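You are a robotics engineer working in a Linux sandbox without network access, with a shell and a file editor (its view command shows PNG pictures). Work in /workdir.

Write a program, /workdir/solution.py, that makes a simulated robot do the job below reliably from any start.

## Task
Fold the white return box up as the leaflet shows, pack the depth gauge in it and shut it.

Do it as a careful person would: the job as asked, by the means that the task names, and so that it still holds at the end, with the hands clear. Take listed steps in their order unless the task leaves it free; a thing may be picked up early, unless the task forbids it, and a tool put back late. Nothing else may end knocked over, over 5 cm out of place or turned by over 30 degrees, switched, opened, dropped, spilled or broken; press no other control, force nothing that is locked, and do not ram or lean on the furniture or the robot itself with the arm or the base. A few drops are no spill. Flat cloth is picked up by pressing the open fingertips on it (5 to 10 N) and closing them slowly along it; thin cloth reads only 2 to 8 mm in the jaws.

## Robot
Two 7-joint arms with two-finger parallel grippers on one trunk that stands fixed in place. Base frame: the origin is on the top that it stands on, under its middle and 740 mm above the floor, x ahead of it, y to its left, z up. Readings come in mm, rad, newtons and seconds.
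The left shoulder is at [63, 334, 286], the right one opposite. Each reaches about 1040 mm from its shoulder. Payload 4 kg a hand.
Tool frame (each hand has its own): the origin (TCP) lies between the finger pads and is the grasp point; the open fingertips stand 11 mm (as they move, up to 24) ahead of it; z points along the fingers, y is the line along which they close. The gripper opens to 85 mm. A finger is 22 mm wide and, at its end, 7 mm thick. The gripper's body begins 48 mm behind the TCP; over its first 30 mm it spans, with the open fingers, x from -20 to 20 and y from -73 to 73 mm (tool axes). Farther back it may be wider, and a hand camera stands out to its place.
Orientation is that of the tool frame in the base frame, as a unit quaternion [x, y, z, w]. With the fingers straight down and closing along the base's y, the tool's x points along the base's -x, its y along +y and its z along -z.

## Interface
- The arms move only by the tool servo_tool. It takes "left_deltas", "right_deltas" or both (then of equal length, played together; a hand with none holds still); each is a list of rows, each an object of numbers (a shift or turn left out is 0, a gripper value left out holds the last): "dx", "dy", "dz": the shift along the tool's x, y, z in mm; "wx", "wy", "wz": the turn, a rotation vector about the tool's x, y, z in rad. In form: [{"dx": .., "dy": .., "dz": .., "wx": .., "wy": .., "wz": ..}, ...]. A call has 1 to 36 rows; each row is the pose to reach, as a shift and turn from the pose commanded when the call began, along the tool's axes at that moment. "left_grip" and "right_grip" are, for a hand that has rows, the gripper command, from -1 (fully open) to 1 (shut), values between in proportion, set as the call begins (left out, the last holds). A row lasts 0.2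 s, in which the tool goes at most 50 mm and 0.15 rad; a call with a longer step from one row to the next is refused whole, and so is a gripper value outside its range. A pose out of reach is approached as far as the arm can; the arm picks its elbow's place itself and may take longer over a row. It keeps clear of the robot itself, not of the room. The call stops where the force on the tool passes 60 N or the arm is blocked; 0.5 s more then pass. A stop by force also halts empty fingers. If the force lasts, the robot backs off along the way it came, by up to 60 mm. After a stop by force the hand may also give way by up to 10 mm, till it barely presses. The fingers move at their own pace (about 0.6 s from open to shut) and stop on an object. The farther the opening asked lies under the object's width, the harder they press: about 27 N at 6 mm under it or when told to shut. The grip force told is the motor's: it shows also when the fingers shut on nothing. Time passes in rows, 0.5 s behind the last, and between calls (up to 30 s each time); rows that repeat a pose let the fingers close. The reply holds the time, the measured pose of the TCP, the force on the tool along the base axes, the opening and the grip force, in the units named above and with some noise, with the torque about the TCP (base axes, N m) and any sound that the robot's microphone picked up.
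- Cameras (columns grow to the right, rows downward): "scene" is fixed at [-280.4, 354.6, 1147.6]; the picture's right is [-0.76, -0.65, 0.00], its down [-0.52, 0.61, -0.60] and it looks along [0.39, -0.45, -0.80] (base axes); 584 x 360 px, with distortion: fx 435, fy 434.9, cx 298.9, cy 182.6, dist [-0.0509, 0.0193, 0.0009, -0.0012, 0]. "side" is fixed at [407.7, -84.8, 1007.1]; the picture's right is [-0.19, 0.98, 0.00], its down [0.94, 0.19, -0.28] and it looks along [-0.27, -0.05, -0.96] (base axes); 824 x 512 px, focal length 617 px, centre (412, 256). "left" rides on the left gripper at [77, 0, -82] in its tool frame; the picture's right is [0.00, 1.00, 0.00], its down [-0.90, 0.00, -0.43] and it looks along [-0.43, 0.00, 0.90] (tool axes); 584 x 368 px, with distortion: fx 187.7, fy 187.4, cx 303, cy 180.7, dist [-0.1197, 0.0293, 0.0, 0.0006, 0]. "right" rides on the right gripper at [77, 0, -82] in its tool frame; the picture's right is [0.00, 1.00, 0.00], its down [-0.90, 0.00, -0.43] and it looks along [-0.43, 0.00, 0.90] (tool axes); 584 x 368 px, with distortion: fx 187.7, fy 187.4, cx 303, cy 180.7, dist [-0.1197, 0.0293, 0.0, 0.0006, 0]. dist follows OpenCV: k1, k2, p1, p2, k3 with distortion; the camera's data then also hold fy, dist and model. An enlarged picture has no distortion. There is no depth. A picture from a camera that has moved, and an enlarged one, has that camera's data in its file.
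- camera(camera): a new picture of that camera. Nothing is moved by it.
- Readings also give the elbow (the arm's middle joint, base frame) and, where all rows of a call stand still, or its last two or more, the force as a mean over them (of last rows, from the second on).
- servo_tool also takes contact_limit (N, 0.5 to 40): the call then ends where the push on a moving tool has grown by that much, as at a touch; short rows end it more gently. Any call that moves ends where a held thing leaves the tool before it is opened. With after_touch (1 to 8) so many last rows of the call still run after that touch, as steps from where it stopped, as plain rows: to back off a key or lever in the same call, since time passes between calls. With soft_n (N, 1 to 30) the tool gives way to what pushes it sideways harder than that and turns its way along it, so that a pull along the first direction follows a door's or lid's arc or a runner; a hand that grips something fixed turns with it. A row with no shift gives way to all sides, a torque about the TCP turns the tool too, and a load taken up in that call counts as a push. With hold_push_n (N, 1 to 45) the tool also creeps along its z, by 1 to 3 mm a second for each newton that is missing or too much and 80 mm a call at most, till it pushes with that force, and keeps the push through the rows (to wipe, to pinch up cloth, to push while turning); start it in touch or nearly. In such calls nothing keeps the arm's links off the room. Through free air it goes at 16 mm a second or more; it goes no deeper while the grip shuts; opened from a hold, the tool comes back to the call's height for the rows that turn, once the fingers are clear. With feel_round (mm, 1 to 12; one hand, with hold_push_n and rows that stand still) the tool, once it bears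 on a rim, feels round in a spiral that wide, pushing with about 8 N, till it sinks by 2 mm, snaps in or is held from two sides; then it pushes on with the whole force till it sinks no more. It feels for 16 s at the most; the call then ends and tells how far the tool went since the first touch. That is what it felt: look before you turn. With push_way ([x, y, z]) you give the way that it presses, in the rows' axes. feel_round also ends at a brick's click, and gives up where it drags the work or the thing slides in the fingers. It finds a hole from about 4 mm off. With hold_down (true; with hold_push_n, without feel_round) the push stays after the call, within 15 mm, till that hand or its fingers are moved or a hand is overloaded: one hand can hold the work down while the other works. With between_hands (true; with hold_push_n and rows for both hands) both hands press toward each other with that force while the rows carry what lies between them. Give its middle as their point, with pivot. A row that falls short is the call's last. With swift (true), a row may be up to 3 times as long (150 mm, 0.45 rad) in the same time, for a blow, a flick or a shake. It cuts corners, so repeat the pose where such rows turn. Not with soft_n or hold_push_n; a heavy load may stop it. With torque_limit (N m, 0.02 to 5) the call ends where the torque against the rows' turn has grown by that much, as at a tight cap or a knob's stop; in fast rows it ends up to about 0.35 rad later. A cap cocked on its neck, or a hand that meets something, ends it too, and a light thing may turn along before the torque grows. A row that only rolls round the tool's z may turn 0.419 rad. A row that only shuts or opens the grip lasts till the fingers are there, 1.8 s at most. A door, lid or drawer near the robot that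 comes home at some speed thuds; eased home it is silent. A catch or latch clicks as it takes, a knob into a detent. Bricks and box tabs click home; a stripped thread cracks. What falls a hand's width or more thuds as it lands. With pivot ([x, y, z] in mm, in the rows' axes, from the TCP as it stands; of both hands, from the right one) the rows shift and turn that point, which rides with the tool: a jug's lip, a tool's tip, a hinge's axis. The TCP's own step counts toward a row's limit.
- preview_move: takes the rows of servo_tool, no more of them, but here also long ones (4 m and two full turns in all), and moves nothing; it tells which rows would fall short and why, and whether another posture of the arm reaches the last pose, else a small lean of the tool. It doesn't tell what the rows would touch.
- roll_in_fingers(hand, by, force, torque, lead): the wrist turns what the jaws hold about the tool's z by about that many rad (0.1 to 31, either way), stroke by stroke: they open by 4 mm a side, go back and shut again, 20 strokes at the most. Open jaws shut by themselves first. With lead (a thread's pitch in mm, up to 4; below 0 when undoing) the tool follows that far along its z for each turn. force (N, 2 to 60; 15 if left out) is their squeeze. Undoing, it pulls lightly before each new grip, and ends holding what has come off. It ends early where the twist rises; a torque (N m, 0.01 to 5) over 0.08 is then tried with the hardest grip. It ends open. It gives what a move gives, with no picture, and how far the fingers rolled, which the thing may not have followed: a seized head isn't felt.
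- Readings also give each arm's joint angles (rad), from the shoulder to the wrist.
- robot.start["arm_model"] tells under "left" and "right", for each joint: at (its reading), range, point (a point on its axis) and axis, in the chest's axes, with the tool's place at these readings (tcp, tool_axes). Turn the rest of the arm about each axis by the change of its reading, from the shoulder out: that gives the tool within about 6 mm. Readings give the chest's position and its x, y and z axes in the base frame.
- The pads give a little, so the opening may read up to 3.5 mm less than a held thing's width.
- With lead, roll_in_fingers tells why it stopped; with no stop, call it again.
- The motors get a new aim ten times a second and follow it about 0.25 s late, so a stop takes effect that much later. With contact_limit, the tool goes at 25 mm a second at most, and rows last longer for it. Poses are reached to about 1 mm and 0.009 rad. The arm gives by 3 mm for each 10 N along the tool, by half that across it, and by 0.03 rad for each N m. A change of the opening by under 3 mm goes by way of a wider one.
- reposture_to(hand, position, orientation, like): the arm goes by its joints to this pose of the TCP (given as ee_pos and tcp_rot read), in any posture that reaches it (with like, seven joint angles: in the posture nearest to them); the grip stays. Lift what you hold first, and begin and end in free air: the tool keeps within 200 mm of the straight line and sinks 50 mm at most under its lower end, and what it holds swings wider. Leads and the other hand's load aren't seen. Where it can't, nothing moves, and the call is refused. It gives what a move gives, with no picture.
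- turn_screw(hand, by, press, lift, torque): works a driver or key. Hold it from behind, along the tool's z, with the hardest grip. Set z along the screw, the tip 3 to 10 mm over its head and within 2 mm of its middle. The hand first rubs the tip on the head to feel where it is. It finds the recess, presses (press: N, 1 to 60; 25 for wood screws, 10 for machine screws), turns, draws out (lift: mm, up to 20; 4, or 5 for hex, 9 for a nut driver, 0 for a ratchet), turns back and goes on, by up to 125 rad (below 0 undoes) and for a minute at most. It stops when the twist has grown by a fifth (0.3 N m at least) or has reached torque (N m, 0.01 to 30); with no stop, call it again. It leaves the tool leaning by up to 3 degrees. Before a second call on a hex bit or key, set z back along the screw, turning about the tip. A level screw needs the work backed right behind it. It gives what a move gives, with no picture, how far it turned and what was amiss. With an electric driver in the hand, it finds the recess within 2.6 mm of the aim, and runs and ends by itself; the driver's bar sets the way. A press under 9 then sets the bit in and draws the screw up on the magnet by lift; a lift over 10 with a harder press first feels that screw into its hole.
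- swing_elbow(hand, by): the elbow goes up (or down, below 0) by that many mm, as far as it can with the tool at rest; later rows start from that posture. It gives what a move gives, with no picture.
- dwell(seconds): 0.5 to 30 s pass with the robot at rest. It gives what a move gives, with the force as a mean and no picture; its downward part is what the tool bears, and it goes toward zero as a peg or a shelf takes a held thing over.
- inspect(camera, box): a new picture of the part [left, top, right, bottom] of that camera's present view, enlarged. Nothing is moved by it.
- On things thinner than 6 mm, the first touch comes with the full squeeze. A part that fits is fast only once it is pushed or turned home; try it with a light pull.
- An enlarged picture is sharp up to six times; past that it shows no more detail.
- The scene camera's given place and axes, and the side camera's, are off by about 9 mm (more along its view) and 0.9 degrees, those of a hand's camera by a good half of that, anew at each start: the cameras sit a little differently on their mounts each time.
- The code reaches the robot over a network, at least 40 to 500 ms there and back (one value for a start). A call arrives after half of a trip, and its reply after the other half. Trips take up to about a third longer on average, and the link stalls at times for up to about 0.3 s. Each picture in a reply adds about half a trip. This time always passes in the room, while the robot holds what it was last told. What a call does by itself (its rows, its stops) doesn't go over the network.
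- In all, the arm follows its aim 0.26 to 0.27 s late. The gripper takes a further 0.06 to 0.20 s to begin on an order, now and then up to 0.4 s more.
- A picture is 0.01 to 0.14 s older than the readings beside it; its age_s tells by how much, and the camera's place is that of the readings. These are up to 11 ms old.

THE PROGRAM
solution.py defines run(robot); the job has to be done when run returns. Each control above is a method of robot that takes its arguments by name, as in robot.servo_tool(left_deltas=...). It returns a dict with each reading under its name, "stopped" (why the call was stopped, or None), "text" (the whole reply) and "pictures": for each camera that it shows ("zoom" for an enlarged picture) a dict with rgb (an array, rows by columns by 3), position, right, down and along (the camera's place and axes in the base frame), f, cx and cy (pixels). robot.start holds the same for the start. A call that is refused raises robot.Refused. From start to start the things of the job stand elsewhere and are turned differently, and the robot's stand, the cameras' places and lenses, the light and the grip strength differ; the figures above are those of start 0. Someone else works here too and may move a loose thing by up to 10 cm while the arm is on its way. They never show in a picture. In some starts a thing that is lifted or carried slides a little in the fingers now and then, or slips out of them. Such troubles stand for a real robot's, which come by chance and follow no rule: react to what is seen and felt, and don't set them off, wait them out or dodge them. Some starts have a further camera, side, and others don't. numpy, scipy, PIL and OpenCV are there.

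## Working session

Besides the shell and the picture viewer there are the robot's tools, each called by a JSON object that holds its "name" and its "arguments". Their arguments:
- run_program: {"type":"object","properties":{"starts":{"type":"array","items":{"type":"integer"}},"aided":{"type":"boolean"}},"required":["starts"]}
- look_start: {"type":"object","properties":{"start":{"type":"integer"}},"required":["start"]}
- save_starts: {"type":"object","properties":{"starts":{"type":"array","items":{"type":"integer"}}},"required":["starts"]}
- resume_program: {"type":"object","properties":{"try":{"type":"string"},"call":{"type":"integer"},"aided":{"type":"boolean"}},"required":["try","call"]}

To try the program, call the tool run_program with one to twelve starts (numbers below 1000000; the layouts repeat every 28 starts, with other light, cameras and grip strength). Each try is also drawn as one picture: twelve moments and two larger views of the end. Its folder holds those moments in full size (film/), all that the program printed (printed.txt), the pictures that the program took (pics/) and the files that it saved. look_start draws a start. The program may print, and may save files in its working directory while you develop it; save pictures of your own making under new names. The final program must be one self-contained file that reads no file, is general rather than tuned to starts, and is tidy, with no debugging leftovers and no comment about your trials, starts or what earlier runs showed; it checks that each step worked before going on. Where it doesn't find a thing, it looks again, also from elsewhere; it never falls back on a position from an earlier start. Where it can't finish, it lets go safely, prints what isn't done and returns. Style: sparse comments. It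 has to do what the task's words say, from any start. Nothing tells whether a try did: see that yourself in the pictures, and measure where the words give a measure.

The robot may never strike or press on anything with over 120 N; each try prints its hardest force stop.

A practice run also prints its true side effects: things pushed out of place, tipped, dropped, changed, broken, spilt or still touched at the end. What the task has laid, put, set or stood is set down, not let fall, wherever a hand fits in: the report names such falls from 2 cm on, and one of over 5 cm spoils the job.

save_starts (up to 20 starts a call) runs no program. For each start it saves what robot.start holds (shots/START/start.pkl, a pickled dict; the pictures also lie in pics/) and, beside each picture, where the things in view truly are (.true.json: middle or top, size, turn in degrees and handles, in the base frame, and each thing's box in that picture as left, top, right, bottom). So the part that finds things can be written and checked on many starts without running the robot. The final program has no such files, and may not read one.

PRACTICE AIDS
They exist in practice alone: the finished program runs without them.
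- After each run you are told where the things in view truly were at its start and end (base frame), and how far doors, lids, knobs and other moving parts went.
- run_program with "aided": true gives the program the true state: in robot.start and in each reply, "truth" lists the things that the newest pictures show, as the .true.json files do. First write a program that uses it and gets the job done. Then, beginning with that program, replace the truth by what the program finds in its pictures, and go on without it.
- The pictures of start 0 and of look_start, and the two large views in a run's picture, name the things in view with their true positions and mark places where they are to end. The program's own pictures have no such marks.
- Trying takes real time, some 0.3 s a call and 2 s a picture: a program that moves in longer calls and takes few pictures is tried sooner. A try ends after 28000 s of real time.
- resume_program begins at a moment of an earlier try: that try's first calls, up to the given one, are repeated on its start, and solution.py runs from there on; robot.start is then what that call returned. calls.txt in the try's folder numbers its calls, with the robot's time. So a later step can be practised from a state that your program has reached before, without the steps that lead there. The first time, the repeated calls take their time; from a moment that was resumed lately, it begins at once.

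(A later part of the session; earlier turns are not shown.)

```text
  > 359,-322,90 off 
  > 361,-380,140 off 
10 LID OFF THE TABLE t963 361,-380,140 r4 r29
   elbow l 96 -> 56 1.5s
  L59  [ 2.2  0.9 -0.4] bac 23/24 
11 BACK WALL t1003 363,-380,141 r4 r19
  L62  [1.9 1.6 0.5] lid 21/21 bac 46/47 
12 DEPTH GAUGE t1043 364,-380,140 r0 r11
  L63n FAILED [1.9 1.6 0.5] 
  gauge 600,-547,90 -> 367,-377,140
13 WINGS t1095 363,-381,141 r2 r18
  L67   lw 85/86 lid 58/55 rw 85/86 bac 88/89 
14 FLAP AND LID t1155 367,-381,140 r4 r21
   elbow l 67 -> 49 1.3s
  L70   fla 88/88 lid 91/92 bac 91/91 
The box is folded, packed and shut.
real 2187 cpu 217 elbows 16 [71.4 34.9  1.5]

start 16: the program ran to its end; ended at 1218 s after 460 calls; force stops 0; side effects: none; picture: runs/075_start16/film.png
truly, at the start (base frame, mm): white return box middle [368.0, 405.0, 2.0], turned -56.0 degrees; depth gauge middle [50.0, 154.0, 10.0], turned 60.0 degrees; white return box inside top [369.0, 406.0, 3.0], turned -56.0 degrees; leaflet middle [518.0, 186.0, 133.0], turned -132.0 degrees; white return box left lid wing middle [450.0, 570.0, 2.0], turned to 0.0 degrees (shut 90.0, open 0.0); white return box left back ear middle [379.0, 534.0, 2.0], turned to 0.0 degrees (shut 90.0, open 0.0); white return box lid middle [499.0, 492.0, 2.0], turned to -0.0 degrees (shut 90.0, open 0.0); white return box back wall middle [436.0, 450.0, 2.0], turned to -0.0 degrees (shut 90.0, open 0.0); white return box left side middle [312.0, 490.0, 2.0], turned to 0.0 degrees (shut 90.0, open 0.0); white return box lid flap middle [559.0, 532.0, 2.0], turned to 0.0 degrees (shut 90.0, open 0.0); white return box right lid wing middle [552.0, 418.0, 2.0], turned to 0.0 degrees (shut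 90.0, open 0.0); white return box right front ear middle [355.0, 276.0, 2.0], turned to -0.0 degrees (shut 90.0, open 0.0); white return box right back ear middle [491.0, 366.0, 2.0], turned to 0.0 degrees (shut 90.0, open 0.0); white return box left front ear middle [243.0, 444.0, 2.0], turned to -0.0 degrees (shut 90.0, open 0.0); white return box front wall middle [300.0, 360.0, 2.0], turned to -0.0 degrees (shut 90.0, open 0.0); white return box right side middle [424.0, 321.0, 2.0], turned to 0.0 degrees (shut 90.0, open 0.0)
truly, at the end (base frame, mm): white return box middle [349.0, 428.0, 2.0], turned -20.0 degrees; depth gauge middle [332.0, 339.0, 10.0], turned 160.0 degrees; white return box inside top [349.0, 430.0, 3.0], turned -20.0 degrees; white return box wall top middle [329.0, 373.0, 41.0], turned to 89.6 degrees (shut 90.0, open 0.0); white return box front wall middle [328.0, 370.0, 21.0], turned to 89.2 degrees (shut 90.0, open 0.0); white return box inner wall middle [330.0, 377.0, 21.0], turned to 89.4 degrees (shut 90.0, open 0.0); white return box right front ear middle [383.0, 354.0, 21.0], turned to 89.5 degrees (shut 90.0, open 0.0); white return box left front ear middle [275.0, 393.0, 21.0], turned to 89.5 degrees (shut 90.0, open 0.0); white return box right side middle [426.0, 400.0, 21.0], turned to 88.8 degrees (shut 90.0, open 0.0); white return box lid flap middle [393.0, 549.0, 141.0], turned to 70.7 degrees (shut 90.0, open 0.0); white return box left side middle [272.0, 456.0, 21.0], turned to 88.8 degrees (shut 90.0, open 0.0); white return box right lid wing middle [464.0, 498.0, 87.0], turned to 56.8 degrees (shut 90.0, open 0.0); white return box lid middle [388.0, 536.0, 80.0], turned to 20.4 degrees (shut 90.0, open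 0.0); white return box right back ear middle [425.0, 465.0, 21.0], turned to 84.5 degrees (shut 90.0, open 0.0); white return box left lid wing middle [305.0, 556.0, 87.0], turned to 58.0 degrees (shut 90.0, open 0.0); white return box left back ear middle [313.0, 505.0, 21.0], turned to 84.5 degrees (shut 90.0, open 0.0)
truly, parts that move: white return box left lid wing turns from 90 (shut) to 0 (open) degrees: 0 at the start, 0 to 108.7 on the way, 58 at the end; white return box left back ear turns from 90 (shut) to 0 (open) degrees: 0 at the start, -48.1 to 147.1 on the way, 84.5 at the end; white return box lid turns from 90 (shut) to 0 (open) degrees: -0 at the start, -0.3 to 46.1 on the way, 20.4 at the end; white return box back wall turns from 90 (shut) to 0 (open) degrees: -0 at the start, -0.2 to 90.7 on the way, 43.8 at the end; white return box left side turns from 90 (shut) to 0 (open) degrees: 0 at the start, 0 to 152.1 on the way, 88.8 at the end; white return box lid flap turns from 90 (shut) to 0 (open) degrees: 0 at the start, 0 to 130.7 on the way, 70.7 at the end; white return box right lid wing turns from 90 (shut) to 0 (open) degrees: 0 at the start, 0 to 106.8 on the way, 56.8 at the end; white return box right front ear turns from 90 (shut) to 0 (open) degrees: -0 at the start, -38.1 to 146.1 on the way, 89.5 at the end
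prebend False
  > 347,433,-61 off 7,-7,9
0 LEFT SIDE t95 348,433,-61 l2 r23
  L5   ls 81/81 
  > 379,458,50 off 
1 RIGHT SIDE t198 379,458,50 l1 r16
  L10   rs 81/80 
2 RIGHT EARS t256 380,458,50 l1 r18
  L13  [ 1.5 -0.3 -0.2] rbe 81/82 rfe 79/80 
  > 340,477,-80 off 
3 LEFT EARS t367 340,477,-80 l2 r22
  L18   lbe 79/81 lfe 82/82 
  > 300,503,-120 off 
   elbow l 54 -> 54 1.1s
  > 303,479,-169 off 
4 TOP t483 303,479,-169 l2 r25
  L25   top 64/76 
5 FRONT WALL t536 305,478,-169 l2 r25
  L28   fro 43/43 top 71/69 
6 INNER WALL t588 306,478,-170 l5 r25
   stop row 5 (left hand): the held thing left the tool 0,0,1 -1,-1,3 do act
   heard click, click
  L31  [2.1 0.4 0.5] fro 89/89 top 95/80 inn 96/99 
7 LEFT WING t654 306,478,-170 l1 r11
  L34   lw 55/58 
  > 242,441,-140 off 
8 RIGHT WING t756 242,441,-140 r4 r25
  L39   rw 52/57 
  > 279,439,-60 off 
  > 303,340,10 off 
9 FLAP t863 303,340,10 l2 r29
  L46  [1.7 0.6 0.4] fla 69/71 
10 LID OFF THE TABLE t918 305,340,9 l2 r29
  L49   bac 25/25 
11 BACK WALL t960 304,340,8 l2 r12
  L52   lid 24/22 bac 47/48 
  > 341,359,-19 off 
12 DEPTH GAUGE t1057 341,359,-19 l0 r30
   elbow l 148 -> 52 2.1s
   stop row 5 (left hand): the force on the tool changed by as much as was asked; the c -1,0,2 -0,-0,-0 carry_gauge set_down
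  gauge 47,148,60 -> 339,355,161
12 DEPTH GAUGE t1124 353,451,-18 l0 r30
depth gauge: the gauge is not in the fingers
12 DEPTH GAUGE t1157 349,440,-17 l0 r30
depth gauge: the gauge is not in the fingers
12 DEPTH GAUGE t1187 350,434,-18 l0 r30
depth gauge: the gauge is not in the fingers
Stopped: dev abort. Not done: depth gauge, wings, flap and lid.
real 2116 cpu 216 elbows 14 [77.1 31.8  1.9]

start 3: the program ran to its end; ended at 1442 s after 587 calls; force stops 0; side effects: none; picture: runs/075_start3/film.png
truly, at the start (base frame, mm): white return box middle [154.0, -41.0, 2.0], turned -177.0 degrees; depth gauge middle [156.0, 148.0, 10.0], turned 3.0 degrees; white return box inside top [154.0, -42.0, 3.0], turned -177.0 degrees; white return box left back ear middle [258.0, -117.0, 2.0], turned to 0.0 degrees (shut 90.0, open 0.0); white return box left side middle [255.0, -36.0, 2.0], turned to 0.0 degrees (shut 90.0, open 0.0); white return box left lid wing middle [252.0, -196.0, 2.0], turned to 0.0 degrees (shut 90.0, open 0.0); white return box left front ear middle [251.0, 46.0, 2.0], turned to -0.0 degrees (shut 90.0, open 0.0); white return box back wall middle [157.0, -122.0, 2.0], turned to -0.0 degrees (shut 90.0, open 0.0); white return box lid middle [161.0, -198.0, 2.0], turned to -0.0 degrees (shut 90.0, open 0.0); white return box front wall middle [150.0, 41.0, 2.0], turned to -0.0 degrees (shut 90.0, open 0.0); white return box lid flap middle [164.0, -269.0, 2.0], turned to 0.0 degrees (shut 90.0, open 0.0); white return box wall top middle [149.0, 63.0, 2.0], turned to -0.0 degrees (shut 90.0, open 0.0); white return box inner wall middle [148.0, 86.0, 2.0], turned to 0.0 degrees (shut 90.0, open 0.0)
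truly, at the end (base frame, mm): white return box middle [258.0, 35.0, 2.0], turned -22.0 degrees; depth gauge middle [261.0, 32.0, 13.0], turned -26.0 degrees; white return box inside top [258.0, 36.0, 3.0], turned -22.0 degrees; white return box lid middle [259.0, 39.0, 38.0], turned to 92.0 degrees (shut 90.0, open 0.0); white return box wall top middle [236.0, -20.0, 41.0], turned to 87.1 degrees (shut 90.0, open 0.0); white return box back wall middle [280.0, 92.0, 21.0], turned to 90.6 degrees (shut 90.0, open 0.0); white return box inner wall middle [238.0, -16.0, 22.0], turned to 91.9 degrees (shut 90.0, open 0.0); white return box lid flap middle [239.0, -13.0, 20.0], turned to 88.3 degrees (shut 90.0, open 0.0); white return box front wall middle [235.0, -23.0, 21.0], turned to 89.2 degrees (shut 90.0, open 0.0); white return box right lid wing middle [331.0, 9.0, 24.0], turned to 87.0 degrees (shut 90.0, open 0.0); white return box left lid wing middle [187.0, 66.0, 24.0], turned to 87.0 degrees (shut 90.0, open 0.0); white return box right back ear middle [334.0, 67.0, 21.0], turned to 90.0 degrees (shut 90.0, open 0.0); white return box left back ear middle [224.0, 111.0, 21.0], turned to 90.0 degrees (shut 90.0, open 0.0); white return box right side middle [334.0, 5.0, 21.0], turned to 89.2 degrees (shut 90.0, open 0.0); white return box left side middle [182.0, 65.0, 21.0], turned to 89.2 degrees (shut 90.0, open 0.0); leaflet middle [-182.0, -82.0, 133.0], turned 83.0 degrees
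truly, parts that move: white return box left back ear turns from 90 (shut) to 0 (open) degrees: 0 at the start, -28.4 to 146.5 on the way, 90 at the end; white return box left side turns from 90 (shut) to 0 (open) degrees: 0 at the start, 0 to 147 on the way, 89.2 at the end; white return box left lid wing turns from 90 (shut) to 0 (open) degrees: 0 at the start, 0 to 117.8 on the way, 87 at the end; white return box left front ear turns from 90 (shut) to 0 (open) degrees: -0 at the start, -28.4 to 149.1 on the way, 89.5 at the end; white return box back wall turns from 90 (shut) to 0 (open) degrees: -0 at the start, -0.3 to 90.7 on the way, 90.6 at the end; white return box lid turns from 90 (shut) to 0 (open) degrees: -0 at the start, -0.7 to 92 on the way, 92 at the end; white return box front wall turns from 90 (shut) to 0 (open) degrees: -0 at the start, -0.1 to 90.8 on the way, 89.2 at the end; white return box lid flap turns from 90 (shut) to 0 (open) degrees: 0 at the start, -0.1 to 130.3 on the way, 88.3 at the end
prebend False
  gauge 152,148,0 -> 250,-500,-90
  > 202,95,-180 off -38,-65,-10
  > 260,160,-173 off 0,-20,-13
0 LEFT SIDE t206 260,160,-173 r4 r16
  L8   lbe -28/-11 ls 82/79 
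1 RIGHT SIDE t269 259,160,-174 r3 r24
  L9   lbe -28/-11 lfe -28/-11 
  L10n   lbe -28/-11 lfe -28/-11 
  L11   lbe -28/-11 lfe -28/-11 rs 81/79 
  L12  [-1.1  2.1 -0. ] lbe -28/-11 lfe -28/-11 
  L13  [-1.7  2.2 -0.1] lbe -28/-11 lfe -28/-11 
  > 260,102,-160 off 
2 LEFT EARS t391 260,102,-160 l1 r18
  L14  [-1.1  1.8 -0.1] lbe -28/-11 lfe -28/-11 
  L15n   lbe -28/-11 lfe -28/-11 
  L16  [-1.7  2.1  0.1] lbe 82/80 lfe 82/81 
3 RIGHT EARS t435 260,101,-160 r4 r18
  L19  [-1.9  0.6  0.1] rfe 83/82 rbe 79/84 
  > 263,-118,-160 off 
  > 262,-159,-180 off 
4 TOP t548 262,-159,-180 l1 r28
  L25n FAILED [-1.5  1.4 -0.1] 
crease of the top: the finger lost the edge
  L26   top 13/12 
4 TOP t596 261,-161,-180 l1 r27
  L28n FAILED  
  L29  [-3.6 -1.1  0.2] top 77/74 
5 FRONT WALL t645 258,-164,-180 l1 r26
  L30  [-3.6 -2.3 -0.1] 
  L31n FAILED [-3.6 -2.3 -0.1] 
  L32  [-4.1  0.6  0.3] top 64/64 fro 46/45 
6 INNER WALL t690 258,-163,-180 l1 r25
   elbow l 85 -> 47 1.6s
  L35  [-2.3  1.3  0.5] inn 45/31 top 74/69 fro 54/52 
6 INNER WALL t758 260,-164,-180 l1 r27
  L36  [-2.2  0.9  0.5] 
   stop row 4 (left hand): the held thing left the tool -1,0,2 -0,-1,4 do act
   heard click, click
  L38  [ 1.9  0.3 -0.7] inn 96/98 top 82/81 fro 88/89 
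  > 258,59,181 off 
7 LEFT WING t861 258,59,181 l2 r25
  L43   lw 58/63 
8 RIGHT WING t920 258,60,181 l0 r21
   REACH ['left hand out of reach, approached as far as the arm can: row 23 (row 23: the arm would meet the other arm; short by 10.0 mm and 0.14 rad)']
  L46   rw 57/58 
  > 258,140,180 off 
9 FLAP t1024 258,140,180 r5 r28
  L51   fla 71/70 
  > 237,143,300 off 
  > 243,140,320 off 
10 LID OFF THE TABLE t1143 243,140,320 l3 r20
   elbow l 81 -> 54 1.3s
  L58   bac 25/24 
11 BACK WALL t1186 242,140,319 l0 r10
  L61   bac 47/47 lid 22/21 
12 DEPTH GAUGE t1236 243,141,319 r0 r20
  gauge 247,-494,270 -> 239,136,320
  > 261,42,340 off 
13 WINGS t1335 261,42,340 l0 r15
  L68   lw 85/85 bac 88/89 lid 55/54 rw 85/85 
14 FLAP AND LID t1390 257,36,-21 l1 r7
  L71  [ 1.2 -1.7  0.2] bac 89/91 lid 91/92 fla 88/88 
The box is folded, packed and shut.
real 2617 cpu 318 elbows 18 [76.2 32.2  1.6]

start 6: the program ran to its end; ended at 1086 s after 466 calls; force stops 0; side effects: none; picture: runs/075_start6/film.png
truly, at the start (base frame, mm): white return box middle [269.0, -367.0, 2.0], turned -42.0 degrees; depth gauge middle [458.0, -470.0, 10.0], turned -96.0 degrees; white return box inside top [270.0, -366.0, 3.0], turned -42.0 degrees; leaflet middle [589.0, -150.0, 133.0], turned -39.0 degrees; white return box lid flap middle [421.0, -196.0, 2.0], turned to 0.0 degrees (shut 90.0, open 0.0); white return box right side middle [344.0, -435.0, 2.0], turned to 0.0 degrees (shut 90.0, open 0.0); white return box right front ear middle [289.0, -496.0, 2.0], turned to -0.0 degrees (shut 90.0, open 0.0); white return box right back ear middle [398.0, -374.0, 2.0], turned to 0.0 degrees (shut 90.0, open 0.0); white return box lid middle [373.0, -250.0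, 2.0], turned to -0.0 degrees (shut 90.0, open 0.0); white return box right lid wing middle [443.0, -309.0, 2.0], turned to 0.0 degrees (shut 90.0, open 0.0); white return box left lid wing middle [307.0, -188.0, 2.0], turned to 0.0 degrees (shut 90.0, open 0.0); white return box front wall middle [215.0, -428.0, 2.0], turned to -0.0 degrees (shut 90.0, open 0.0); white return box wall top middle [200.0, -445.0, 2.0], turned to -0.0 degrees (shut 90.0, open 0.0); white return box back wall middle [323.0, -307.0, 2.0], turned to -0.0 degrees (shut 90.0, open 0.0); white return box inner wall middle [185.0, -462.0, 2.0], turned to 0.0 degrees (shut 90.0, open 0.0)
truly, at the end (base frame, mm): white return box middle [387.0, -401.0, 2.0], turned 139.0 degrees; depth gauge middle [387.0, -393.0, 13.0], turned 139.0 degrees; white return box inside top [386.0, -402.0, 3.0], turned 139.0 degrees; white return box lid middle [384.0, -404.0, 39.0], turned to 91.3 degrees (shut 90.0, open 0.0); white return box wall top middle [426.0, -357.0, 41.0], turned to 80.6 degrees (shut 90.0, open 0.0); white return box back wall middle [347.0, -447.0, 21.0], turned to 90.6 degrees (shut 90.0, open 0.0); white return box lid flap middle [421.0, -362.0, 22.0], turned to 89.1 degrees (shut 90.0, open 0.0); white return box inner wall middle [423.0, -360.0, 22.0], turned to 98.3 degrees (shut 90.0, open 0.0); white return box front wall middle [428.0, -354.0, 21.0], turned to 89.3 degrees (shut 90.0, open 0.0); white return box left lid wing middle [444.0, -454.0, 24.0], turned to 87.1 degrees (shut 90.0, open 0.0); white return box right lid wing middle [327.0, -351.0, 24.0], turned to 87.0 degrees (shut 90.0, open 0.0); white return box left back ear middle [394.0, -484.0, 21.0], turned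 to 90.0 degrees (shut 90.0, open 0.0); white return box right back ear middle [304.0, -405.0, 21.0], turned to 90.0 degrees (shut 90.0, open 0.0); white return box left side middle [449.0, -455.0, 21.0], turned to 89.5 degrees (shut 90.0, open 0.0); white return box right side middle [326.0, -347.0, 21.0], turned to 89.1 degrees (shut 90.0, open 0.0); white return box left front ear middle [469.0, -395.0, 21.0], turned to 89.5 degrees (shut 90.0, open 0.0)
truly, parts that move: white return box lid flap turns from 90 (shut) to 0 (open) degrees: 0 at the start, 0 to 123.5 on the way, 89.1 at the end; white return box right side turns from 90 (shut) to 0 (open) degrees: 0 at the start, 0 to 152 on the way, 89.1 at the end; white return box right front ear turns from 90 (shut) to 0 (open) degrees: -0 at the start, -47.2 to 151.4 on the way, 89.5 at the end; white return box right back ear turns from 90 (shut) to 0 (open) degrees: 0 at the start, -47.2 to 148.9 on the way, 90 at the end; white return box lid turns from 90 (shut) to 0 (open) degrees: -0 at the start, -0.4 to 91.3 on the way, 91.3 at the end; white return box right lid wing turns from 90 (shut) to 0 (open) degrees: 0 at the start, 0 to 110.5 on the way, 87 at the end; white return box left lid wing turns from 90 (shut) to 0 (open) degrees: 0 at the start, -0.1 to 111.5 on the way, 87.1 at the end; white return box front wall turns from 90 (shut) to 0 (open) degrees: -0 at the start, -0.1 to 90.7 on the way, 89.3 at the end
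prebend False
0 RIGHT SIDE t58 270,-368,-42 r5 r17
  L3   rs 82/81 
  gauge 456,-471,270 -> 250,0,270
  > 424,-378,80 off 
1 LEFT SIDE t197 424,-378,80 r4 r29
  L9   ls 82/82 
2 LEFT EARS t247 426,-376,80 r4 r15
  L12   lbe 78/80 lfe 81/81 
  > 322,-401,-30 off 
3 RIGHT EARS t339 322,-401,-30 r5 r17
  L17   rfe 83/82 rbe 81/81 
4 TOP t387 321,-402,-30 r4 r17
  L20  [ 2.6  0.1 -0.2] top 75/75 
5 FRONT WALL t448 325,-402,-30 r4 r11
  L21  [ 3.7 -0.1 -0.3] 
  L23  [ 2.3 -0.8  0.5] fro 43/42 top 70/69 
6 INNER WALL t497 328,-404,-30 r7 r10
   stop row 7 (right hand): the held thing left the tool 0,1,1 2,-0,1 do act
   heard click, click
  L26   fro 89/89 top 82/80 inn 96/99 
7 LEFT WING t558 327,-404,-30 l2 r18
  L29   lw 55/59 
8 RIGHT WING t617 330,-407,-30 r3 r17
  L32   rw 54/59 
  > 300,-363,-90 off 
  > 282,-278,-130 off 
9 FLAP t721 282,-278,-130 r3 r29
  L39   fla 70/66 
10 LID OFF THE TABLE t770 282,-279,-130 r5 r28
  L42   bac 23/24 
11 BACK WALL t806 282,-280,-130 r5 r25
  L45   lid 23/22 bac 46/47 
12 DEPTH GAUGE t846 282,-279,-130 l0 r23
   elbow l 52 -> 52 0.0s
  gauge 253,0,270 -> 278,-277,230
  > 383,-402,-220 off 
13 WINGS t954 383,-402,-220 r2 r18
  L52   lid 52/54 rw 85/85 lw 85/87 bac 91/89 
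14 FLAP AND LID t1017 387,-401,-221 r4 r14
   elbow l 66 -> 46 2.0s
  L55  [-0.9  1.7 -0.2] fla 88/89 lid 91/91 bac 89/91 
The box is folded, packed and shut.
real 1954 cpu 185 elbows 14 [70.  28.7  1.7]

start 8: the program ran to its end; ended at 766 s after 306 calls; force stops 0; side effects: none; picture: runs/075_start8/film.png
truly, at the start (base frame, mm): white return box middle [192.0, 88.0, 2.0], turned -13.0 degrees; depth gauge middle [314.0, -98.0, 10.0], turned -61.0 degrees; white return box inside top [193.0, 90.0, 3.0], turned -13.0 degrees; leaflet middle [519.0, 96.0, 133.0], turned -94.0 degrees; white return box right front ear middle [273.0, -14.0, 2.0], turned to -0.0 degrees (shut 90.0, open 0.0); white return box right side middle [291.0, 66.0, 2.0], turned to 0.0 degrees (shut 90.0, open 0.0); white return box right back ear middle [308.0, 145.0, 2.0], turned to 0.0 degrees (shut 90.0, open 0.0); white return box inner wall middle [165.0, -35.0, 2.0], turned to 0.0 degrees (shut 90.0, open 0.0); white return box wall top middle [169.0, -13.0, 2.0], turned to -0.0 degrees (shut 90.0, open 0.0); white return box front wall middle [174.0, 9.0, 2.0], turned to -0.0 degrees (shut 90.0, open 0.0); white return box right lid wing middle [317.0, 224.0, 2.0], turned to 0.0 degrees (shut 90.0, open 0.0); white return box lid flap middle [243.0, 312.0, 2.0], turned to 0.0 degrees (shut 90.0, open 0.0); white return box lid middle [227.0, 242.0, 2.0], turned to -0.0 degrees (shut 90.0, open 0.0); white return box back wall middle [210.0, 168.0, 2.0], turned to -0.0 degrees (shut 90.0, open 0.0)
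truly, at the end (base frame, mm): white return box middle [352.0, -377.0, 2.0], turned -31.0 degrees; depth gauge middle [303.0, 452.0, 10.0], turned -90.0 degrees; white return box inside top [353.0, -376.0, 3.0], turned -31.0 degrees; white return box left back ear middle [330.0, -292.0, 24.0], turned to 81.7 degrees (shut 90.0, open 0.0); white return box right back ear middle [438.0, -357.0, 25.0], turned to 80.4 degrees (shut 90.0, open 0.0); white return box left side middle [280.0, -334.0, 21.0], turned to 82.3 degrees (shut 90.0, open 0.0); white return box back wall middle [394.0, -307.0, 2.0], turned to 0.1 degrees (shut 90.0, open 0.0); white return box right side middle [425.0, -421.0, 21.0], turned to 79.4 degrees (shut 90.0, open 0.0); white return box left front ear middle [268.0, -400.0, 24.0], turned to 79.7 degrees (shut 90.0, open 0.0); white return box right front ear middle [373.0, -462.0, 25.0], turned to 81.3 degrees (shut 90.0, open 0.0); white return box lid middle [433.0, -242.0, 2.0], turned to -0.1 degrees (shut 90.0, open 0.0); white return box inner wall middle [287.0, -486.0, 2.0], turned to 0.2 degrees (shut 90.0, open 0.0); white return box front wall middle [310.0, -447.0, 2.0], turned to 0.0 degrees (shut 90.0, open 0.0); white return box left lid wing middle [356.0, -193.0, 2.0], turned to 0.1 degrees (shut 90.0, open 0.0); white return box wall top middle [298.0, -466.0, 2.0], turned to 0.0 degrees (shut 90.0, open 0.0); white return box right lid wing middle [512.0, -287.0, 2.0], turned to 0.2 degrees (shut 90.0, open 0.0)
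truly, parts that move: white return box right front ear turns from 90 (shut) to 0 (open) degrees: -0 at the start, -49.9 to 149.5 on the way, 81.3 at the end; white return box right side turns from 90 (shut) to 0 (open) degrees: 0 at the start, -0.1 to 152.7 on the way, 79.4 at the end; white return box right back ear turns from 90 (shut) to 0 (open) degrees: 0 at the start, -49.8 to 148.6 on the way, 80.4 at the end; white return box inner wall turns from 90 (shut) to 0 (open) degrees: 0 at the start, 0 to 14.2 on the way, 0.2 at the end; white return box wall top turns from 90 (shut) to 0 (open) degrees: -0 at the start, -0.1 to 14.8 on the way, 0 at the end; white return box front wall turns from 90 (shut) to 0 (open) degrees: -0 at the start, -0.1 to 6.3 on the way, 0 at the end; white return box right lid wing turns from 90 (shut) to 0 (open) degrees: 0 at the start, 0 to 0.2 on the way, 0.2 at the end; white return box lid flap turns from 90 (shut) to 0 (open) degrees: 0 at the start, 0 to 0 on the way, 0 at the end
prebend False
  gauge 304,-100,300 -> 300,450,270
   elbow l 200 -> 51 2.5s
  > 195,-46,-4 off -25,74,-24
   stop row 3 (left hand): the held thing left the tool 1,-2,4 0,-0,1 slide rise
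  > 246,-198,20 off -54,22,-50
   stop row 3 (left hand): the held thing left the tool -1,-2,3 1,-1,-0 slide rise
  L6 FAILED [90.4 -3.1 66.9] 
  > 250,-275,73 off -90,5,-67
   stop row 3 (right hand): the held thing left the tool -1,-0,-0 0,-1,-0 slide rise
  > 344,-283,111 off -16,-3,-19
0 LEFT SIDE t246 345,-283,111 r5 r4
  L13   ls 84/82 
  > 341,-341,140 off 
1 RIGHT SIDE t331 341,-341,140 l2 r29
  L18   rs 79/81 
2 LEFT EARS t381 343,-343,140 r5 r28
  L21   lbe 81/82 lfe 83/80 
  L22  [ 0.6  2.6 -0.1] 
  L23  [-0.1  2.2  0.3] 
  > 356,-337,50 off 
  > 341,-380,-30 off 
3 RIGHT EARS t492 341,-380,-30 r5 r28
   REACH ['left hand out of reach, approached as far as the arm can: row 34 (row 34: the arm would meet the other arm; short by 35.0 mm and 0.0 rad)']
  L28   rfe 83/82 rbe 80/81 
4 TOP t551 341,-381,-30 r4 r26
crease of the top: the finger lost the edge
  L31   top 0/-0 
4 TOP t609 342,-379,-30 r4 r26
crease of the top: the finger lost the edge
  L34   top 0/-0 
4 TOP t660 347,-377,-30 r4 r29
crease of the top: the finger lost the edge
  L37   top 0/-0 
4 TOP t714 348,-377,-31 r4 r29
crease of the top: the finger lost the edge
  L40   top 0/0 
Stopped: dev abort. Not done: crease of the top, front wall, inner wall, crease of the left wing, crease of the right wing, crease of the flap, lid off the table, back wall, depth gauge, wings, flap and lid.
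real 1449 cpu 149 elbows 7 [132.9  28.7   2.3]
```

```bash
cd /workdir && cat src/e_steps.py
```

```text
# ---------------------------------------------------------------- the steps

class Step:
    """leaves: {hinge: (usual, least)}, the angles at which the step leaves the hinges that it bends."""
    force = 32
    opening = 0
    sequel = None  # a step that has to follow without the box being moved
    movable = True

    def __init__(self, name, leaves, stances, borne=()):
        self.name, self.leaves = name, leaves
        self.usual = {hinge: usual for hinge, (usual, _) in leaves.items()}
        self.choices = list(itertools.product(HANDS, stances))
        self.borne = vec(*[(x, y, 0) for x, y in ((0, 0), *borne)])
        self.before = self.after = {}

    def adapt(self, job):
        pass

    def margin(self, places):
        return np.inf

    def done(self, job):
        return all(job.angle(hinge) >= least for hinge, (_, least) in self.leaves.items())


def holds(point, heading, lean, sways=(0, 15, -15)):
    """Poses that press on the point, leaning away toward heading and swaying to its left."""
    c, s = cs(heading)
    return [[finger(point, heading, (lean * c - k * s, lean * s + k * c))] for k in sways]


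class Fold(Step):
    """A closed finger prises a panel up by its free edge and bends it past upright, as card springs back."""

    def __init__(self, name, leaves, hinge, heading, length, bend, holders, borne=(), gap=6, lift=28):
        self.hinge, self.heading = vec(*hinge), heading
        self.length, self.bend, self.start, self.lift = length, bend, length + gap, lift
        self.felt = False
        work = [self.pose(self.start, 0), self.bent(bend)]
        super().__init__(name, leaves, [Stance(work, hold) for hold in holders], borne)

    def pose(self, out, z):
        return finger((*(self.hinge + vec(*cs(self.heading)) * (out + 11)), z), self.heading)

    def bent(self, angle):
        (c, s), L, lap = cs(angle), self.length, 0.19 * self.length
        if angle <= 90:
            return self.pose(L * c - 5 * min(1, 2 - angle / 45), 0.5 + L * s - lap)
        return self.pose((L - lap) * c + 1.5 * s - 1.5, 0.5 + (L - lap) * s - 1.5 * c)

    def prise(self, job, h):
        """Push against the edge and rise, so that friction takes the edge along; an edge that is up gives way."""
        L = self.length
        push = lambda: job.push(h)[:2] @ cs(self.heading)
        for preload in (16, 19, 22):
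            out = L - 5
            job.go(h, [self.pose(self.start, -.3), self.pose(out, -.3)], step=3, hold=2)
            for _ in range(3):
                if push() < preload - 2:
                    out -= (preload - push()) * 0.5
                    job.go(h, [self.pose(out, -.3)], step=3, hold=2)
            if push() < 7:
                return
            job.go(h, [self.pose(out - L * (1 - cs(t)[0]), L * cs(t)[1]) for t in range(0, self.lift + 1, 4)], hold=3)
            lifted = push() > 4
            job.go(h, [self.pose(self.start, L * cs(self.lift)[1] - 3), self.pose(self.start, .5)], step=8)
            if lifted:
                return
        raise Setback('the edge did not come up')

    def act(self, job, h, way):
        job.lower(h, self.pose(self.start, 6))
        self.prise(job, h)
        arc = [self.bent(t) for t in np.linspace(11, self.bend, self.bend // 7)]
        job.go(h, [self.pose(self.start, .5), self.pose(self.length + 1, .5)] + arc, step=5, hold=6)
        self.felt = norm(job.push(h)) > 1.6
        job.go(h, arc[:5:-2] + [self.pose(self.start, self.length / 2)], step=10)
        if not self.felt:
            raise Setback('the finger lost the edge')

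    def done(self, job):
        return self.felt and super().done(job)


class CreaseTop(Fold):
    """Of the two close creases the nearer one gives, if the finger rises a little ahead of the edge."""

    def __init__(self, holders):
        super().__init__('crease of the top', {'top': (75, 48)}, (0, -TOP_Y), -90, INNER_END - TOP_Y, 148, holders,
                         [(-40, -100), (40, -100)], lift=32)

    def bent(self, angle):
        return raised(super().bent(angle), np.interp(angle, (15, 40, 70, 100), (0, 9, 9, 0)))


class Ears(Step):
    """A finger sweeps both ears of one side round, well past square."""

    def __init__(self, sx):
        self.sx, self.ears = sx, {sy: f'{SIDES[sx]} {end} ear' for sy, end in ((-1, 'front'), (1, 'back'))}
        work = [self.pose(sy, turn, z) for turn, z in ((-50, 7), (40, 7), (140, 7), (55, 60)) for sy in self.ears]
        super().__init__(f'{SIDES[sx]} ears', {ear: (82, 75) for ear in self.ears.values()},
                         [Stance(work, hold) for hold in holds((-45 * sx, 0, CARD), 90 + 90 * sx, 26)])

    def pose(self, sy, turn, z=7, off=14.3):
        c, s = cs(turn)
        return finger((self.sx * (82 - 32 * s + off * c), sy * (EAR_Y + 32 * c + off * s), z), 90 - 90 * self.sx)

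    def act(self, job, h, way):
        for sy, ear in self.ears.items():
            if job.angle(ear) < self.leaves[ear][1]:
                job.lower(h, self.pose(sy, -50, off=17))
                job.go(h, [self.pose(sy, t) for t in np.linspace(-40, 152, 14)], hold=8)
                job.go(h, [self.pose(sy, t) for t in np.linspace(137, 55, 6)] + [self.pose(sy, 55, 60)])


class RollIn(Step):
    """The outer finger stands the front wall up; the inner one rolls the top over and pinches the tabs home."""
    opening = 85

    def __init__(self, holders):
        super().__init__('inner wall', {'front': (89, 80), 'top': (82, 0), 'inner': (96, 0)}, [
            Stance([self.pose(way, -100, 25, 85, 30), self.pose(way, -63, 36, 60, 42), self.low(way, 11, 18)], hold, way)
            for way in (0, 180) for hold in holders])
        self.shut = False

    def pose(self, heading, y, z, opening, lean):
        c, s = cs(lean)
        return tip_at((0, y + c * opening / 2, z + s * opening / 2), tool(heading, (0, -lean)), (0, 0, finger_reach(opening)))

    def low(self, heading, z, opening):
        """Leaning inward, a pinch lifts the tabs over the floor instead of wedging them into it."""
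        return self.pose(heading, -63 - 0.14 * (41 - z), z, opening, -8)

    def act(self, job, h, way):
        pose = lambda *where: self.pose(way, *where)
        job.lower(h, pose(-100, 22, 85, 30))
        job.go(h, [pose(-85, 26, 85, 30), pose(-65, 35, 85, 30), pose(-65, 35, 85, 44)], step=6, hold=2)
        for opening in (70, 56, 44, 34):
            job.go(h, [pose(-65, 35, opening, 44)], opening, hold=1)
        job.go(h, [pose(-65, 35, 34, 15), pose(-65, 34, 34, 0), self.low(way, 31, 34)], step=3, turn=.06, hold=2)
        job.go(h, [self.low(way, 10, 31)], 31, step=3, hold=2)
        job.arms.heard = ''
        for x in (0, -35, 35):
            along = lambda p: (p[0] + vec(x, 0, 0), p[1])
            if x:
                job.go(h, [along(pose(-74, 14, 60, -4))], step=10, hold=1)
                job.go(h, [along(self.low(way, 10, 31))], 31, hold=3)
            job.go(h, [along(self.low(way, 11, 18))], 0, hold=6)
            job.go(h, [along(pose(-63, 12, 12, 6))], turn=.04, hold=3)
            job.go(h, [along(pose(-64, 7, 11, -3))], step=2, turn=.04, hold=3)
            self.shut = job.arms.gap(h) < 15
            job.go(h, [along(pose(-74, 14, 60, -4))], 60, hold=3)
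            if job.arms.heard.count('click') != 1:
                break
        job.go(h, [pose(-74, 50, 60, 0), pose(-100, 80, 60, 10)], step=12)

    def done(self, job):
        """Only the locked tabs keep the front wall upright, and with it the sides and their ears."""
        locked = self.shut and super().done(job)
        if locked:
            job.folds.update(self.usual, **{f'{side} {part}': 89 for side in HANDS for part in ('side', 'front ear')})
        return locked


def lid_point(x, along, inside, back, lid):
    """A point that rides on the lid: so far along it from its hinge, and so far to its inner side."""
    (c, s), (cb, sb) = cs(back + lid), cs(back)
    return vec(x, HALF_Y + BACK * cb + along * c - inside * s, CARD / 2 + BACK * sb + along * s + inside * c)


def behind_lid(x, back, lid, opening=0, gap=0, along=84):
    """The fingers against the lid's far edge while it leans back, and on its face once it leans forward."""
    face, edge = (lid_point(x, a, -1.5, back, lid) for a in (along, along + 30))
    return tip_at((x, max(face[1], edge[1]) + gap, min(face[2], edge[2] - 23.5)), tool(90), (-11, 0, finger_reach(opening)))


PREBEND = False


class LiftLid(Step):
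    """The lid is lifted by a wing, which creases its hinge."""
    force = 25
    opening = 40

    def __init__(self):
        super().__init__('lid off the table', {'back': (2, -90), 'lid': (31, 16)} if PREBEND else {'back': (24, 13), 'lid': (0, -90)}, [
            Stance([self.pose(sx, 0), self.pose(sx, 60)], hold, sx) for sx in SIDES for hold in holds((0, -15, CARD), -90, 24, (-15 * sx, 0))],
            [(0, 130)])

    def pose(self, sx, angle):
        back, lid = (angle / 10, angle * 1.04) if PREBEND else (angle, 0)
        return finger(lid_point(sx * 78, 49, 10.5, back, lid), 90, (0, 35 - back - lid))

    def act(self, job, h, sx):
        job.lower(h, self.pose(sx, 0))
        job.go(h, [self.pose(sx, 0)], 0, hold=3)
        job.go(h, [self.pose(sx, t) for t in range(5, 61, 5)], hold=8)
        job.go(h, [self.pose(sx, t) for t in range(55, 29, -5)], hold=1)
        job.go(h, [self.pose(sx, 30)], 40, hold=2)


class RaiseBack(Step):
    """A finger pushes the lid from behind till the back wall stands and the lid tips forward."""
    force = 13

    def __init__(self):
        work = [behind_lid(0, 20, 5, gap=15), behind_lid(0, 50, 30), behind_lid(0, 90, 46)] + [behind_lid(0, 92, 33, along=12)] * PREBEND
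        super().__init__('back wall', {'back': (47, 36), 'lid': (33 if PREBEND else 22, -10)},
                         [Stance(work, hold) for hold in holds((0, -66, 41), -90, 33, (0, 20, -20))], [(0, -97)])

    def act(self, job, h, way):
        start = job.angle('back'), job.angle('lid')
        job.lower(h, behind_lid(0, *start, gap=15))
        if PREBEND:
            job.go(h, [behind_lid(0, *a) for a in np.linspace(start, (66, 42), 14)], step=10)
            down = [behind_lid(0, 66 + 26 * t, 42 - 9 * t, along=84 - 72 * t) for t in np.linspace(0, 1, 6)]
            job.go(h, down, step=6, hold=6)
            job.go(h, down[::-1] + [behind_lid(0, 45, 33), behind_lid(0, 40, 30, gap=10)], step=12)
            return
        job.go(h, [behind_lid(0, *a) for a in np.linspace(start, (80, 15), 14)], step=10)
        job.go(h, [behind_lid(0, 90, t) for t in (15, 25, 35, 46)], step=6, hold=6)
        job.go(h, [behind_lid(0, *a) for a in np.linspace((90, 35), (45, 22), 5)] + [behind_lid(0, 40, 20, gap=10)], step=12)


class Pack(Step):
    """The gauge is carried low to the box, over the wall, and set down on its floor."""
    force = 0

    def __init__(self):
        super().__init__('depth gauge', {}, [Stance([gauge_pose((0, -5, way), GRASP_Z, 0)], []) for way in (0, 180)])
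        self.either, self.gauge = self.choices, None

    def adapt(self, job):
        takers = job.planner.takers(job.gauge, job.rim())
        self.choices, self.gauge = [choice for choice in self.either if choice[0] in takers], job.gauge

    def margin(self, places):
        """The box faces the gauge, which then need not go round the lid."""
        return 54 - abs(wrap(bearing(self.gauge - places) - places[:, 2] + 90)) / 2

    def act(self, job, h, way):
        job.carry_gauge([vec(*place_points(job.place, vec((0, -5, 0)))[0, :2], job.place[2] + turn) for turn in (0, 180)], boxed=True)

    def done(self, job):
        if not job.spot_gauge(job.views, 180):
            job.seek_gauge()
        corners = place_points(job.gauge, GAUGE / 2 * [(a, b, 0) for a in (-1, 1) for b in (-1, 1)])
        job.packed = all((abs(box_pose(job.place, (p, np.eye(3)))[0][:2] - (0, 8)) < (76, 56)).all() for p in corners)
        return job.packed


class TuckWings(Step):
    """One hand holds the lid half shut; then both hands press the wings in and lower it between the walls."""
    force = 13
    opening = 85

    def __init__(self):
        self.half = 40 if PREBEND else 37
        stances = [Stance([behind_lid(58 * sx, 45, 25, 85, 10), self.block(sx, self.half, 21, 102), self.block(sx, 58, 21, 74), self.block(sx, 68, -3, 86)],
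                          [finger((-55 * sx, -58, 47), 90 + 90 * sx, (-25 * sx, -12)), self.prod(sx, self.half, 108), self.prod(sx, 58, 74),
                           self.prod(sx, 58, 115)], sx)
                   for sx in SIDES]
        super().__init__('wings', {'back': (89, 72), 'lid': (52, 38), 'left wing': (85, 0), 'right wing': (85, 0)}, stances,
                         [(-70, -105), (70, -105)])

    def block(self, sx, lid, depth, x):
        """Open fingers, one on the lid's back and one that deep beside its edge at x."""
        low = lid_point(sx * x, 80, depth - 1.5, 88, lid)
        high = lid_point(sx * (x - np.sqrt(85 ** 2 - depth ** 2)), 80, -1.5, 88, lid)
        y = unit(low - high) * sx
        z = unit(y * y[2] - vec(0, 0, 1))
        return tip_at((low + high) / 2, np.stack([np.cross(y, z), y, z], 1), (-11, 0, finger_reach(85)))

    def prod(self, sx, lid, x):
        """Shut fingers beside the other wing."""
        return tip_at(lid_point(-sx * x, 80, 20, 88, lid), tool(90 + 90 * sx, (-20 * sx, 0)), (-11, 0, 24))

    def act(self, job, h, sx):
        g, half, start = OTHER[h], self.half, (job.angle('back'), job.angle('lid'))

        def both(lids, x):
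            job.go_both({h: [self.block(sx, lid, 21, x) for lid in lids], g: [self.prod(sx, lid, x) for lid in lids]}, step=3, hold=2)

        job.lower(h, behind_lid(58 * sx, *start, 85, 15))
        job.go(h, [behind_lid(58 * sx, *a, 85) for a in np.linspace(start, (76, 28), 8)], step=10)
        job.go(h, [self.block(sx, half - 8, 0, 102), self.block(sx, half, 0, 102), self.block(sx, half, 21, 102)], step=6, hold=2)
        # A light touch on each wing keeps the box from creeping once it is no longer held down.
        job.go(h, [self.block(sx, half, 21, 88)], step=3, hold=2)
        p, R = job.local(g)
        job.go(g, [(p + (0, 0, 12), R)], step=4)
        job.go(g, [(p + (-55 * sx, 0, 18), R), self.prod(sx, half, 108)], step=12, hold=1)
        job.go(g, [self.prod(sx, half, 88)], step=4, hold=1)
        both([half], 74)
        for lids in ((43, 48), (53, 58)):
            both(lids, 74)
            if job.push(h)[2] + job.push(g)[2] > 14:
                raise Setback('a wing stands on the wall')
        both([58], 86)
        job.go(g, [self.prod(sx, 58, 100), raised(self.prod(sx, 58, 115), 10)], step=8)
        job.go(h, [self.block(sx, lid, -3, 86) for lid in (58, 64, 68)], step=4, hold=2)
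        job.go(h, [self.block(sx, 50, -8, 86)], step=4, hold=1)

    def done(self, job):
        """A wing left outside the wall would stand at its crease's own angle."""
        seen = lambda wing, angle: job.eyes.support(job.views, job.place, {**job.folds, wing: angle}, [wing])
        tucked = super().done(job) and all(seen(f'{side} wing', 60) < seen(f'{side} wing', 85) + 3 for side in HANDS)
        if tucked:
            job.folds.update({f'{side} {part}': 86 for side in HANDS for part in ('wing', 'back ear')})
        return tucked


class TuckFlap(Step):
    """One finger bends the flap in and stands on the front wall to guide it; the other presses the lid home."""
    force = 0

    def __init__(self):
        stances = []
        for sway in (0, 15, -15):
            R = tool(-90, (sway, -20))
            stances.append(Stance([self.on_lid(87, tilt) for tilt in (40, 12, -4)],
                                  [self.on_flap(R, 87, 23, 70, 14), self.guide(R, -47, 46), self.guide(R, -85, 70)], R))
        super().__init__('flap and lid', {'back': (90, 83), 'lid': (91, 78), 'flap': (88, 0)}, stances)
        self.presses = 0

    def on_lid(self, back, tilt):
        return tip_at(lid_point(0, 58, -1.5, back, 180 - back - tilt), tool(90, (0, 30)), (11, 0, 24))

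    def guide(self, R, y, z):
        return tip_at((0, y, z), R, (-11, 0, 24))

    def on_flap(self, R, back, tilt, bend, gap=0):
        """The finger's corner on the flap's outer face, and above the wall, with the lid at that tilt from level."""
        hinge, (c, s) = lid_point(0, FLAP_Y - LID_Y, 0, back, 180 - back - tilt), cs(bend - tilt)
        return self.guide(R, *(hinge + min(23, (hinge[2] - 51) / s) * vec(0, -c, -s) + (1.5 + gap) * vec(0, -s, c))[1:])

    def tilt(self, job):
        return 180 - job.angle('back') - job.angle('lid')

    def tuck(self, job, h, R):
        g, back, bend, tilt = OTHER[h], job.angle('back'), min(job.angle('flap'), 70), min(self.tilt(job), 23)
        job.go(h, [self.on_lid(back, t) for t in (tilt + 7, tilt)], step=4, hold=2)
        job.lower(g, self.on_flap(R, back, tilt, bend, 14))
        job.folds['lid'] = 180 - back - tilt
        job.glance()
        job.go(g, [self.on_flap(R, job.angle('back'), tilt, b) for b in np.linspace(bend, 95, 4)] + [self.guide(R, -47, 53)], step=3, hold=2)
        job.go(g, [self.guide(R, -47, 43)], step=3, hold=2)
        job.go(h, [self.on_lid(88, t) for t in np.linspace(tilt, 9.5, 4)], step=2, hold=3)
        job.go(g, [self.guide(R, -47, 50), self.guide(R, -62, 53), self.guide(R, -85, 70)], step=6, hold=2)

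    def act(self, job, h, R):
        job.lower(h, self.on_lid(job.angle('back'), self.tilt(job) + 10))
        if self.tilt(job) > 9:
            self.tuck(job, h, R)
        job.go(h, [self.on_lid(89, 7)], step=2, hold=2)
        if job.push(h)[2] > 9:
            raise Setback('the flap stands on the wall')
        job.go(h, [self.on_lid(91, 0)], step=2, hold=3)
        job.go(h, [self.on_lid(91, -5)], step=2, hold=10)
        gave = job.push(h)[2] < 16
        job.go(h, [self.on_lid(91, 10)], step=3)
        if not gave:
            raise Setback('something is in the way of the lid')
        self.presses += 1

    def done(self, job):
        return super().done(job) and self.tilt(job) < (-90, 4, 9)[min(self.presses, 2)]


def chain(steps, folds):
    for step in steps:
        step.before = folds
        step.after = folds = {**folds, **step.usual}


def leaflet():
    """The steps in their order; the top, wings and flap are creased while they still lie flat."""
    front_holds = holds((0, 42, CARD), 90, 24)
    steps = [Fold(f'{side} side', {f'{side} side': (82, -90), f'{side} front ear': (-28, -90), f'{side} back ear': (-28, -90)},
                  (sx * HALF_X, 0), 90 - 90 * sx, WALL, 166, holds((-45 * sx, 0, CARD), 90 + 90 * sx, 24)) for sx, side in SIDES.items()]
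    steps += [Ears(-1), Ears(1),
              CreaseTop(front_holds),
              Fold('front wall', {'front': (43, -90), 'top': (69, -90)}, (0, -HALF_Y), -90, WALL + 1.5, 85, front_holds, gap=24),
              RollIn(holds((0, 42, CARD), 90, 28))]
    steps += [Fold(f'crease of the {side} wing', {f'{side} wing': (58, -90)}, (sx * WING_X, 150), 90 - 90 * sx, WING, 118,
                   holds((-42 * sx, 150, CARD), 90 + 90 * sx, 20), [(-60, 190), (60, 190), (-60, 110), (60, 110)])
              for sx, side in SIDES.items()]
    steps += [Fold('crease of the flap', {'flap': (69, -90)}, (0, FLAP_Y), 90, 31, 130, holds((0, 128, CARD), -90, 30),
                   [(-40, 205), (40, 205)]),
              LiftLid(), RaiseBack(), Pack(), TuckWings(), TuckFlap()]
    steps[-2].sequel, steps[-1].movable = steps[-1], False
    chain(steps, {})
    return steps
```

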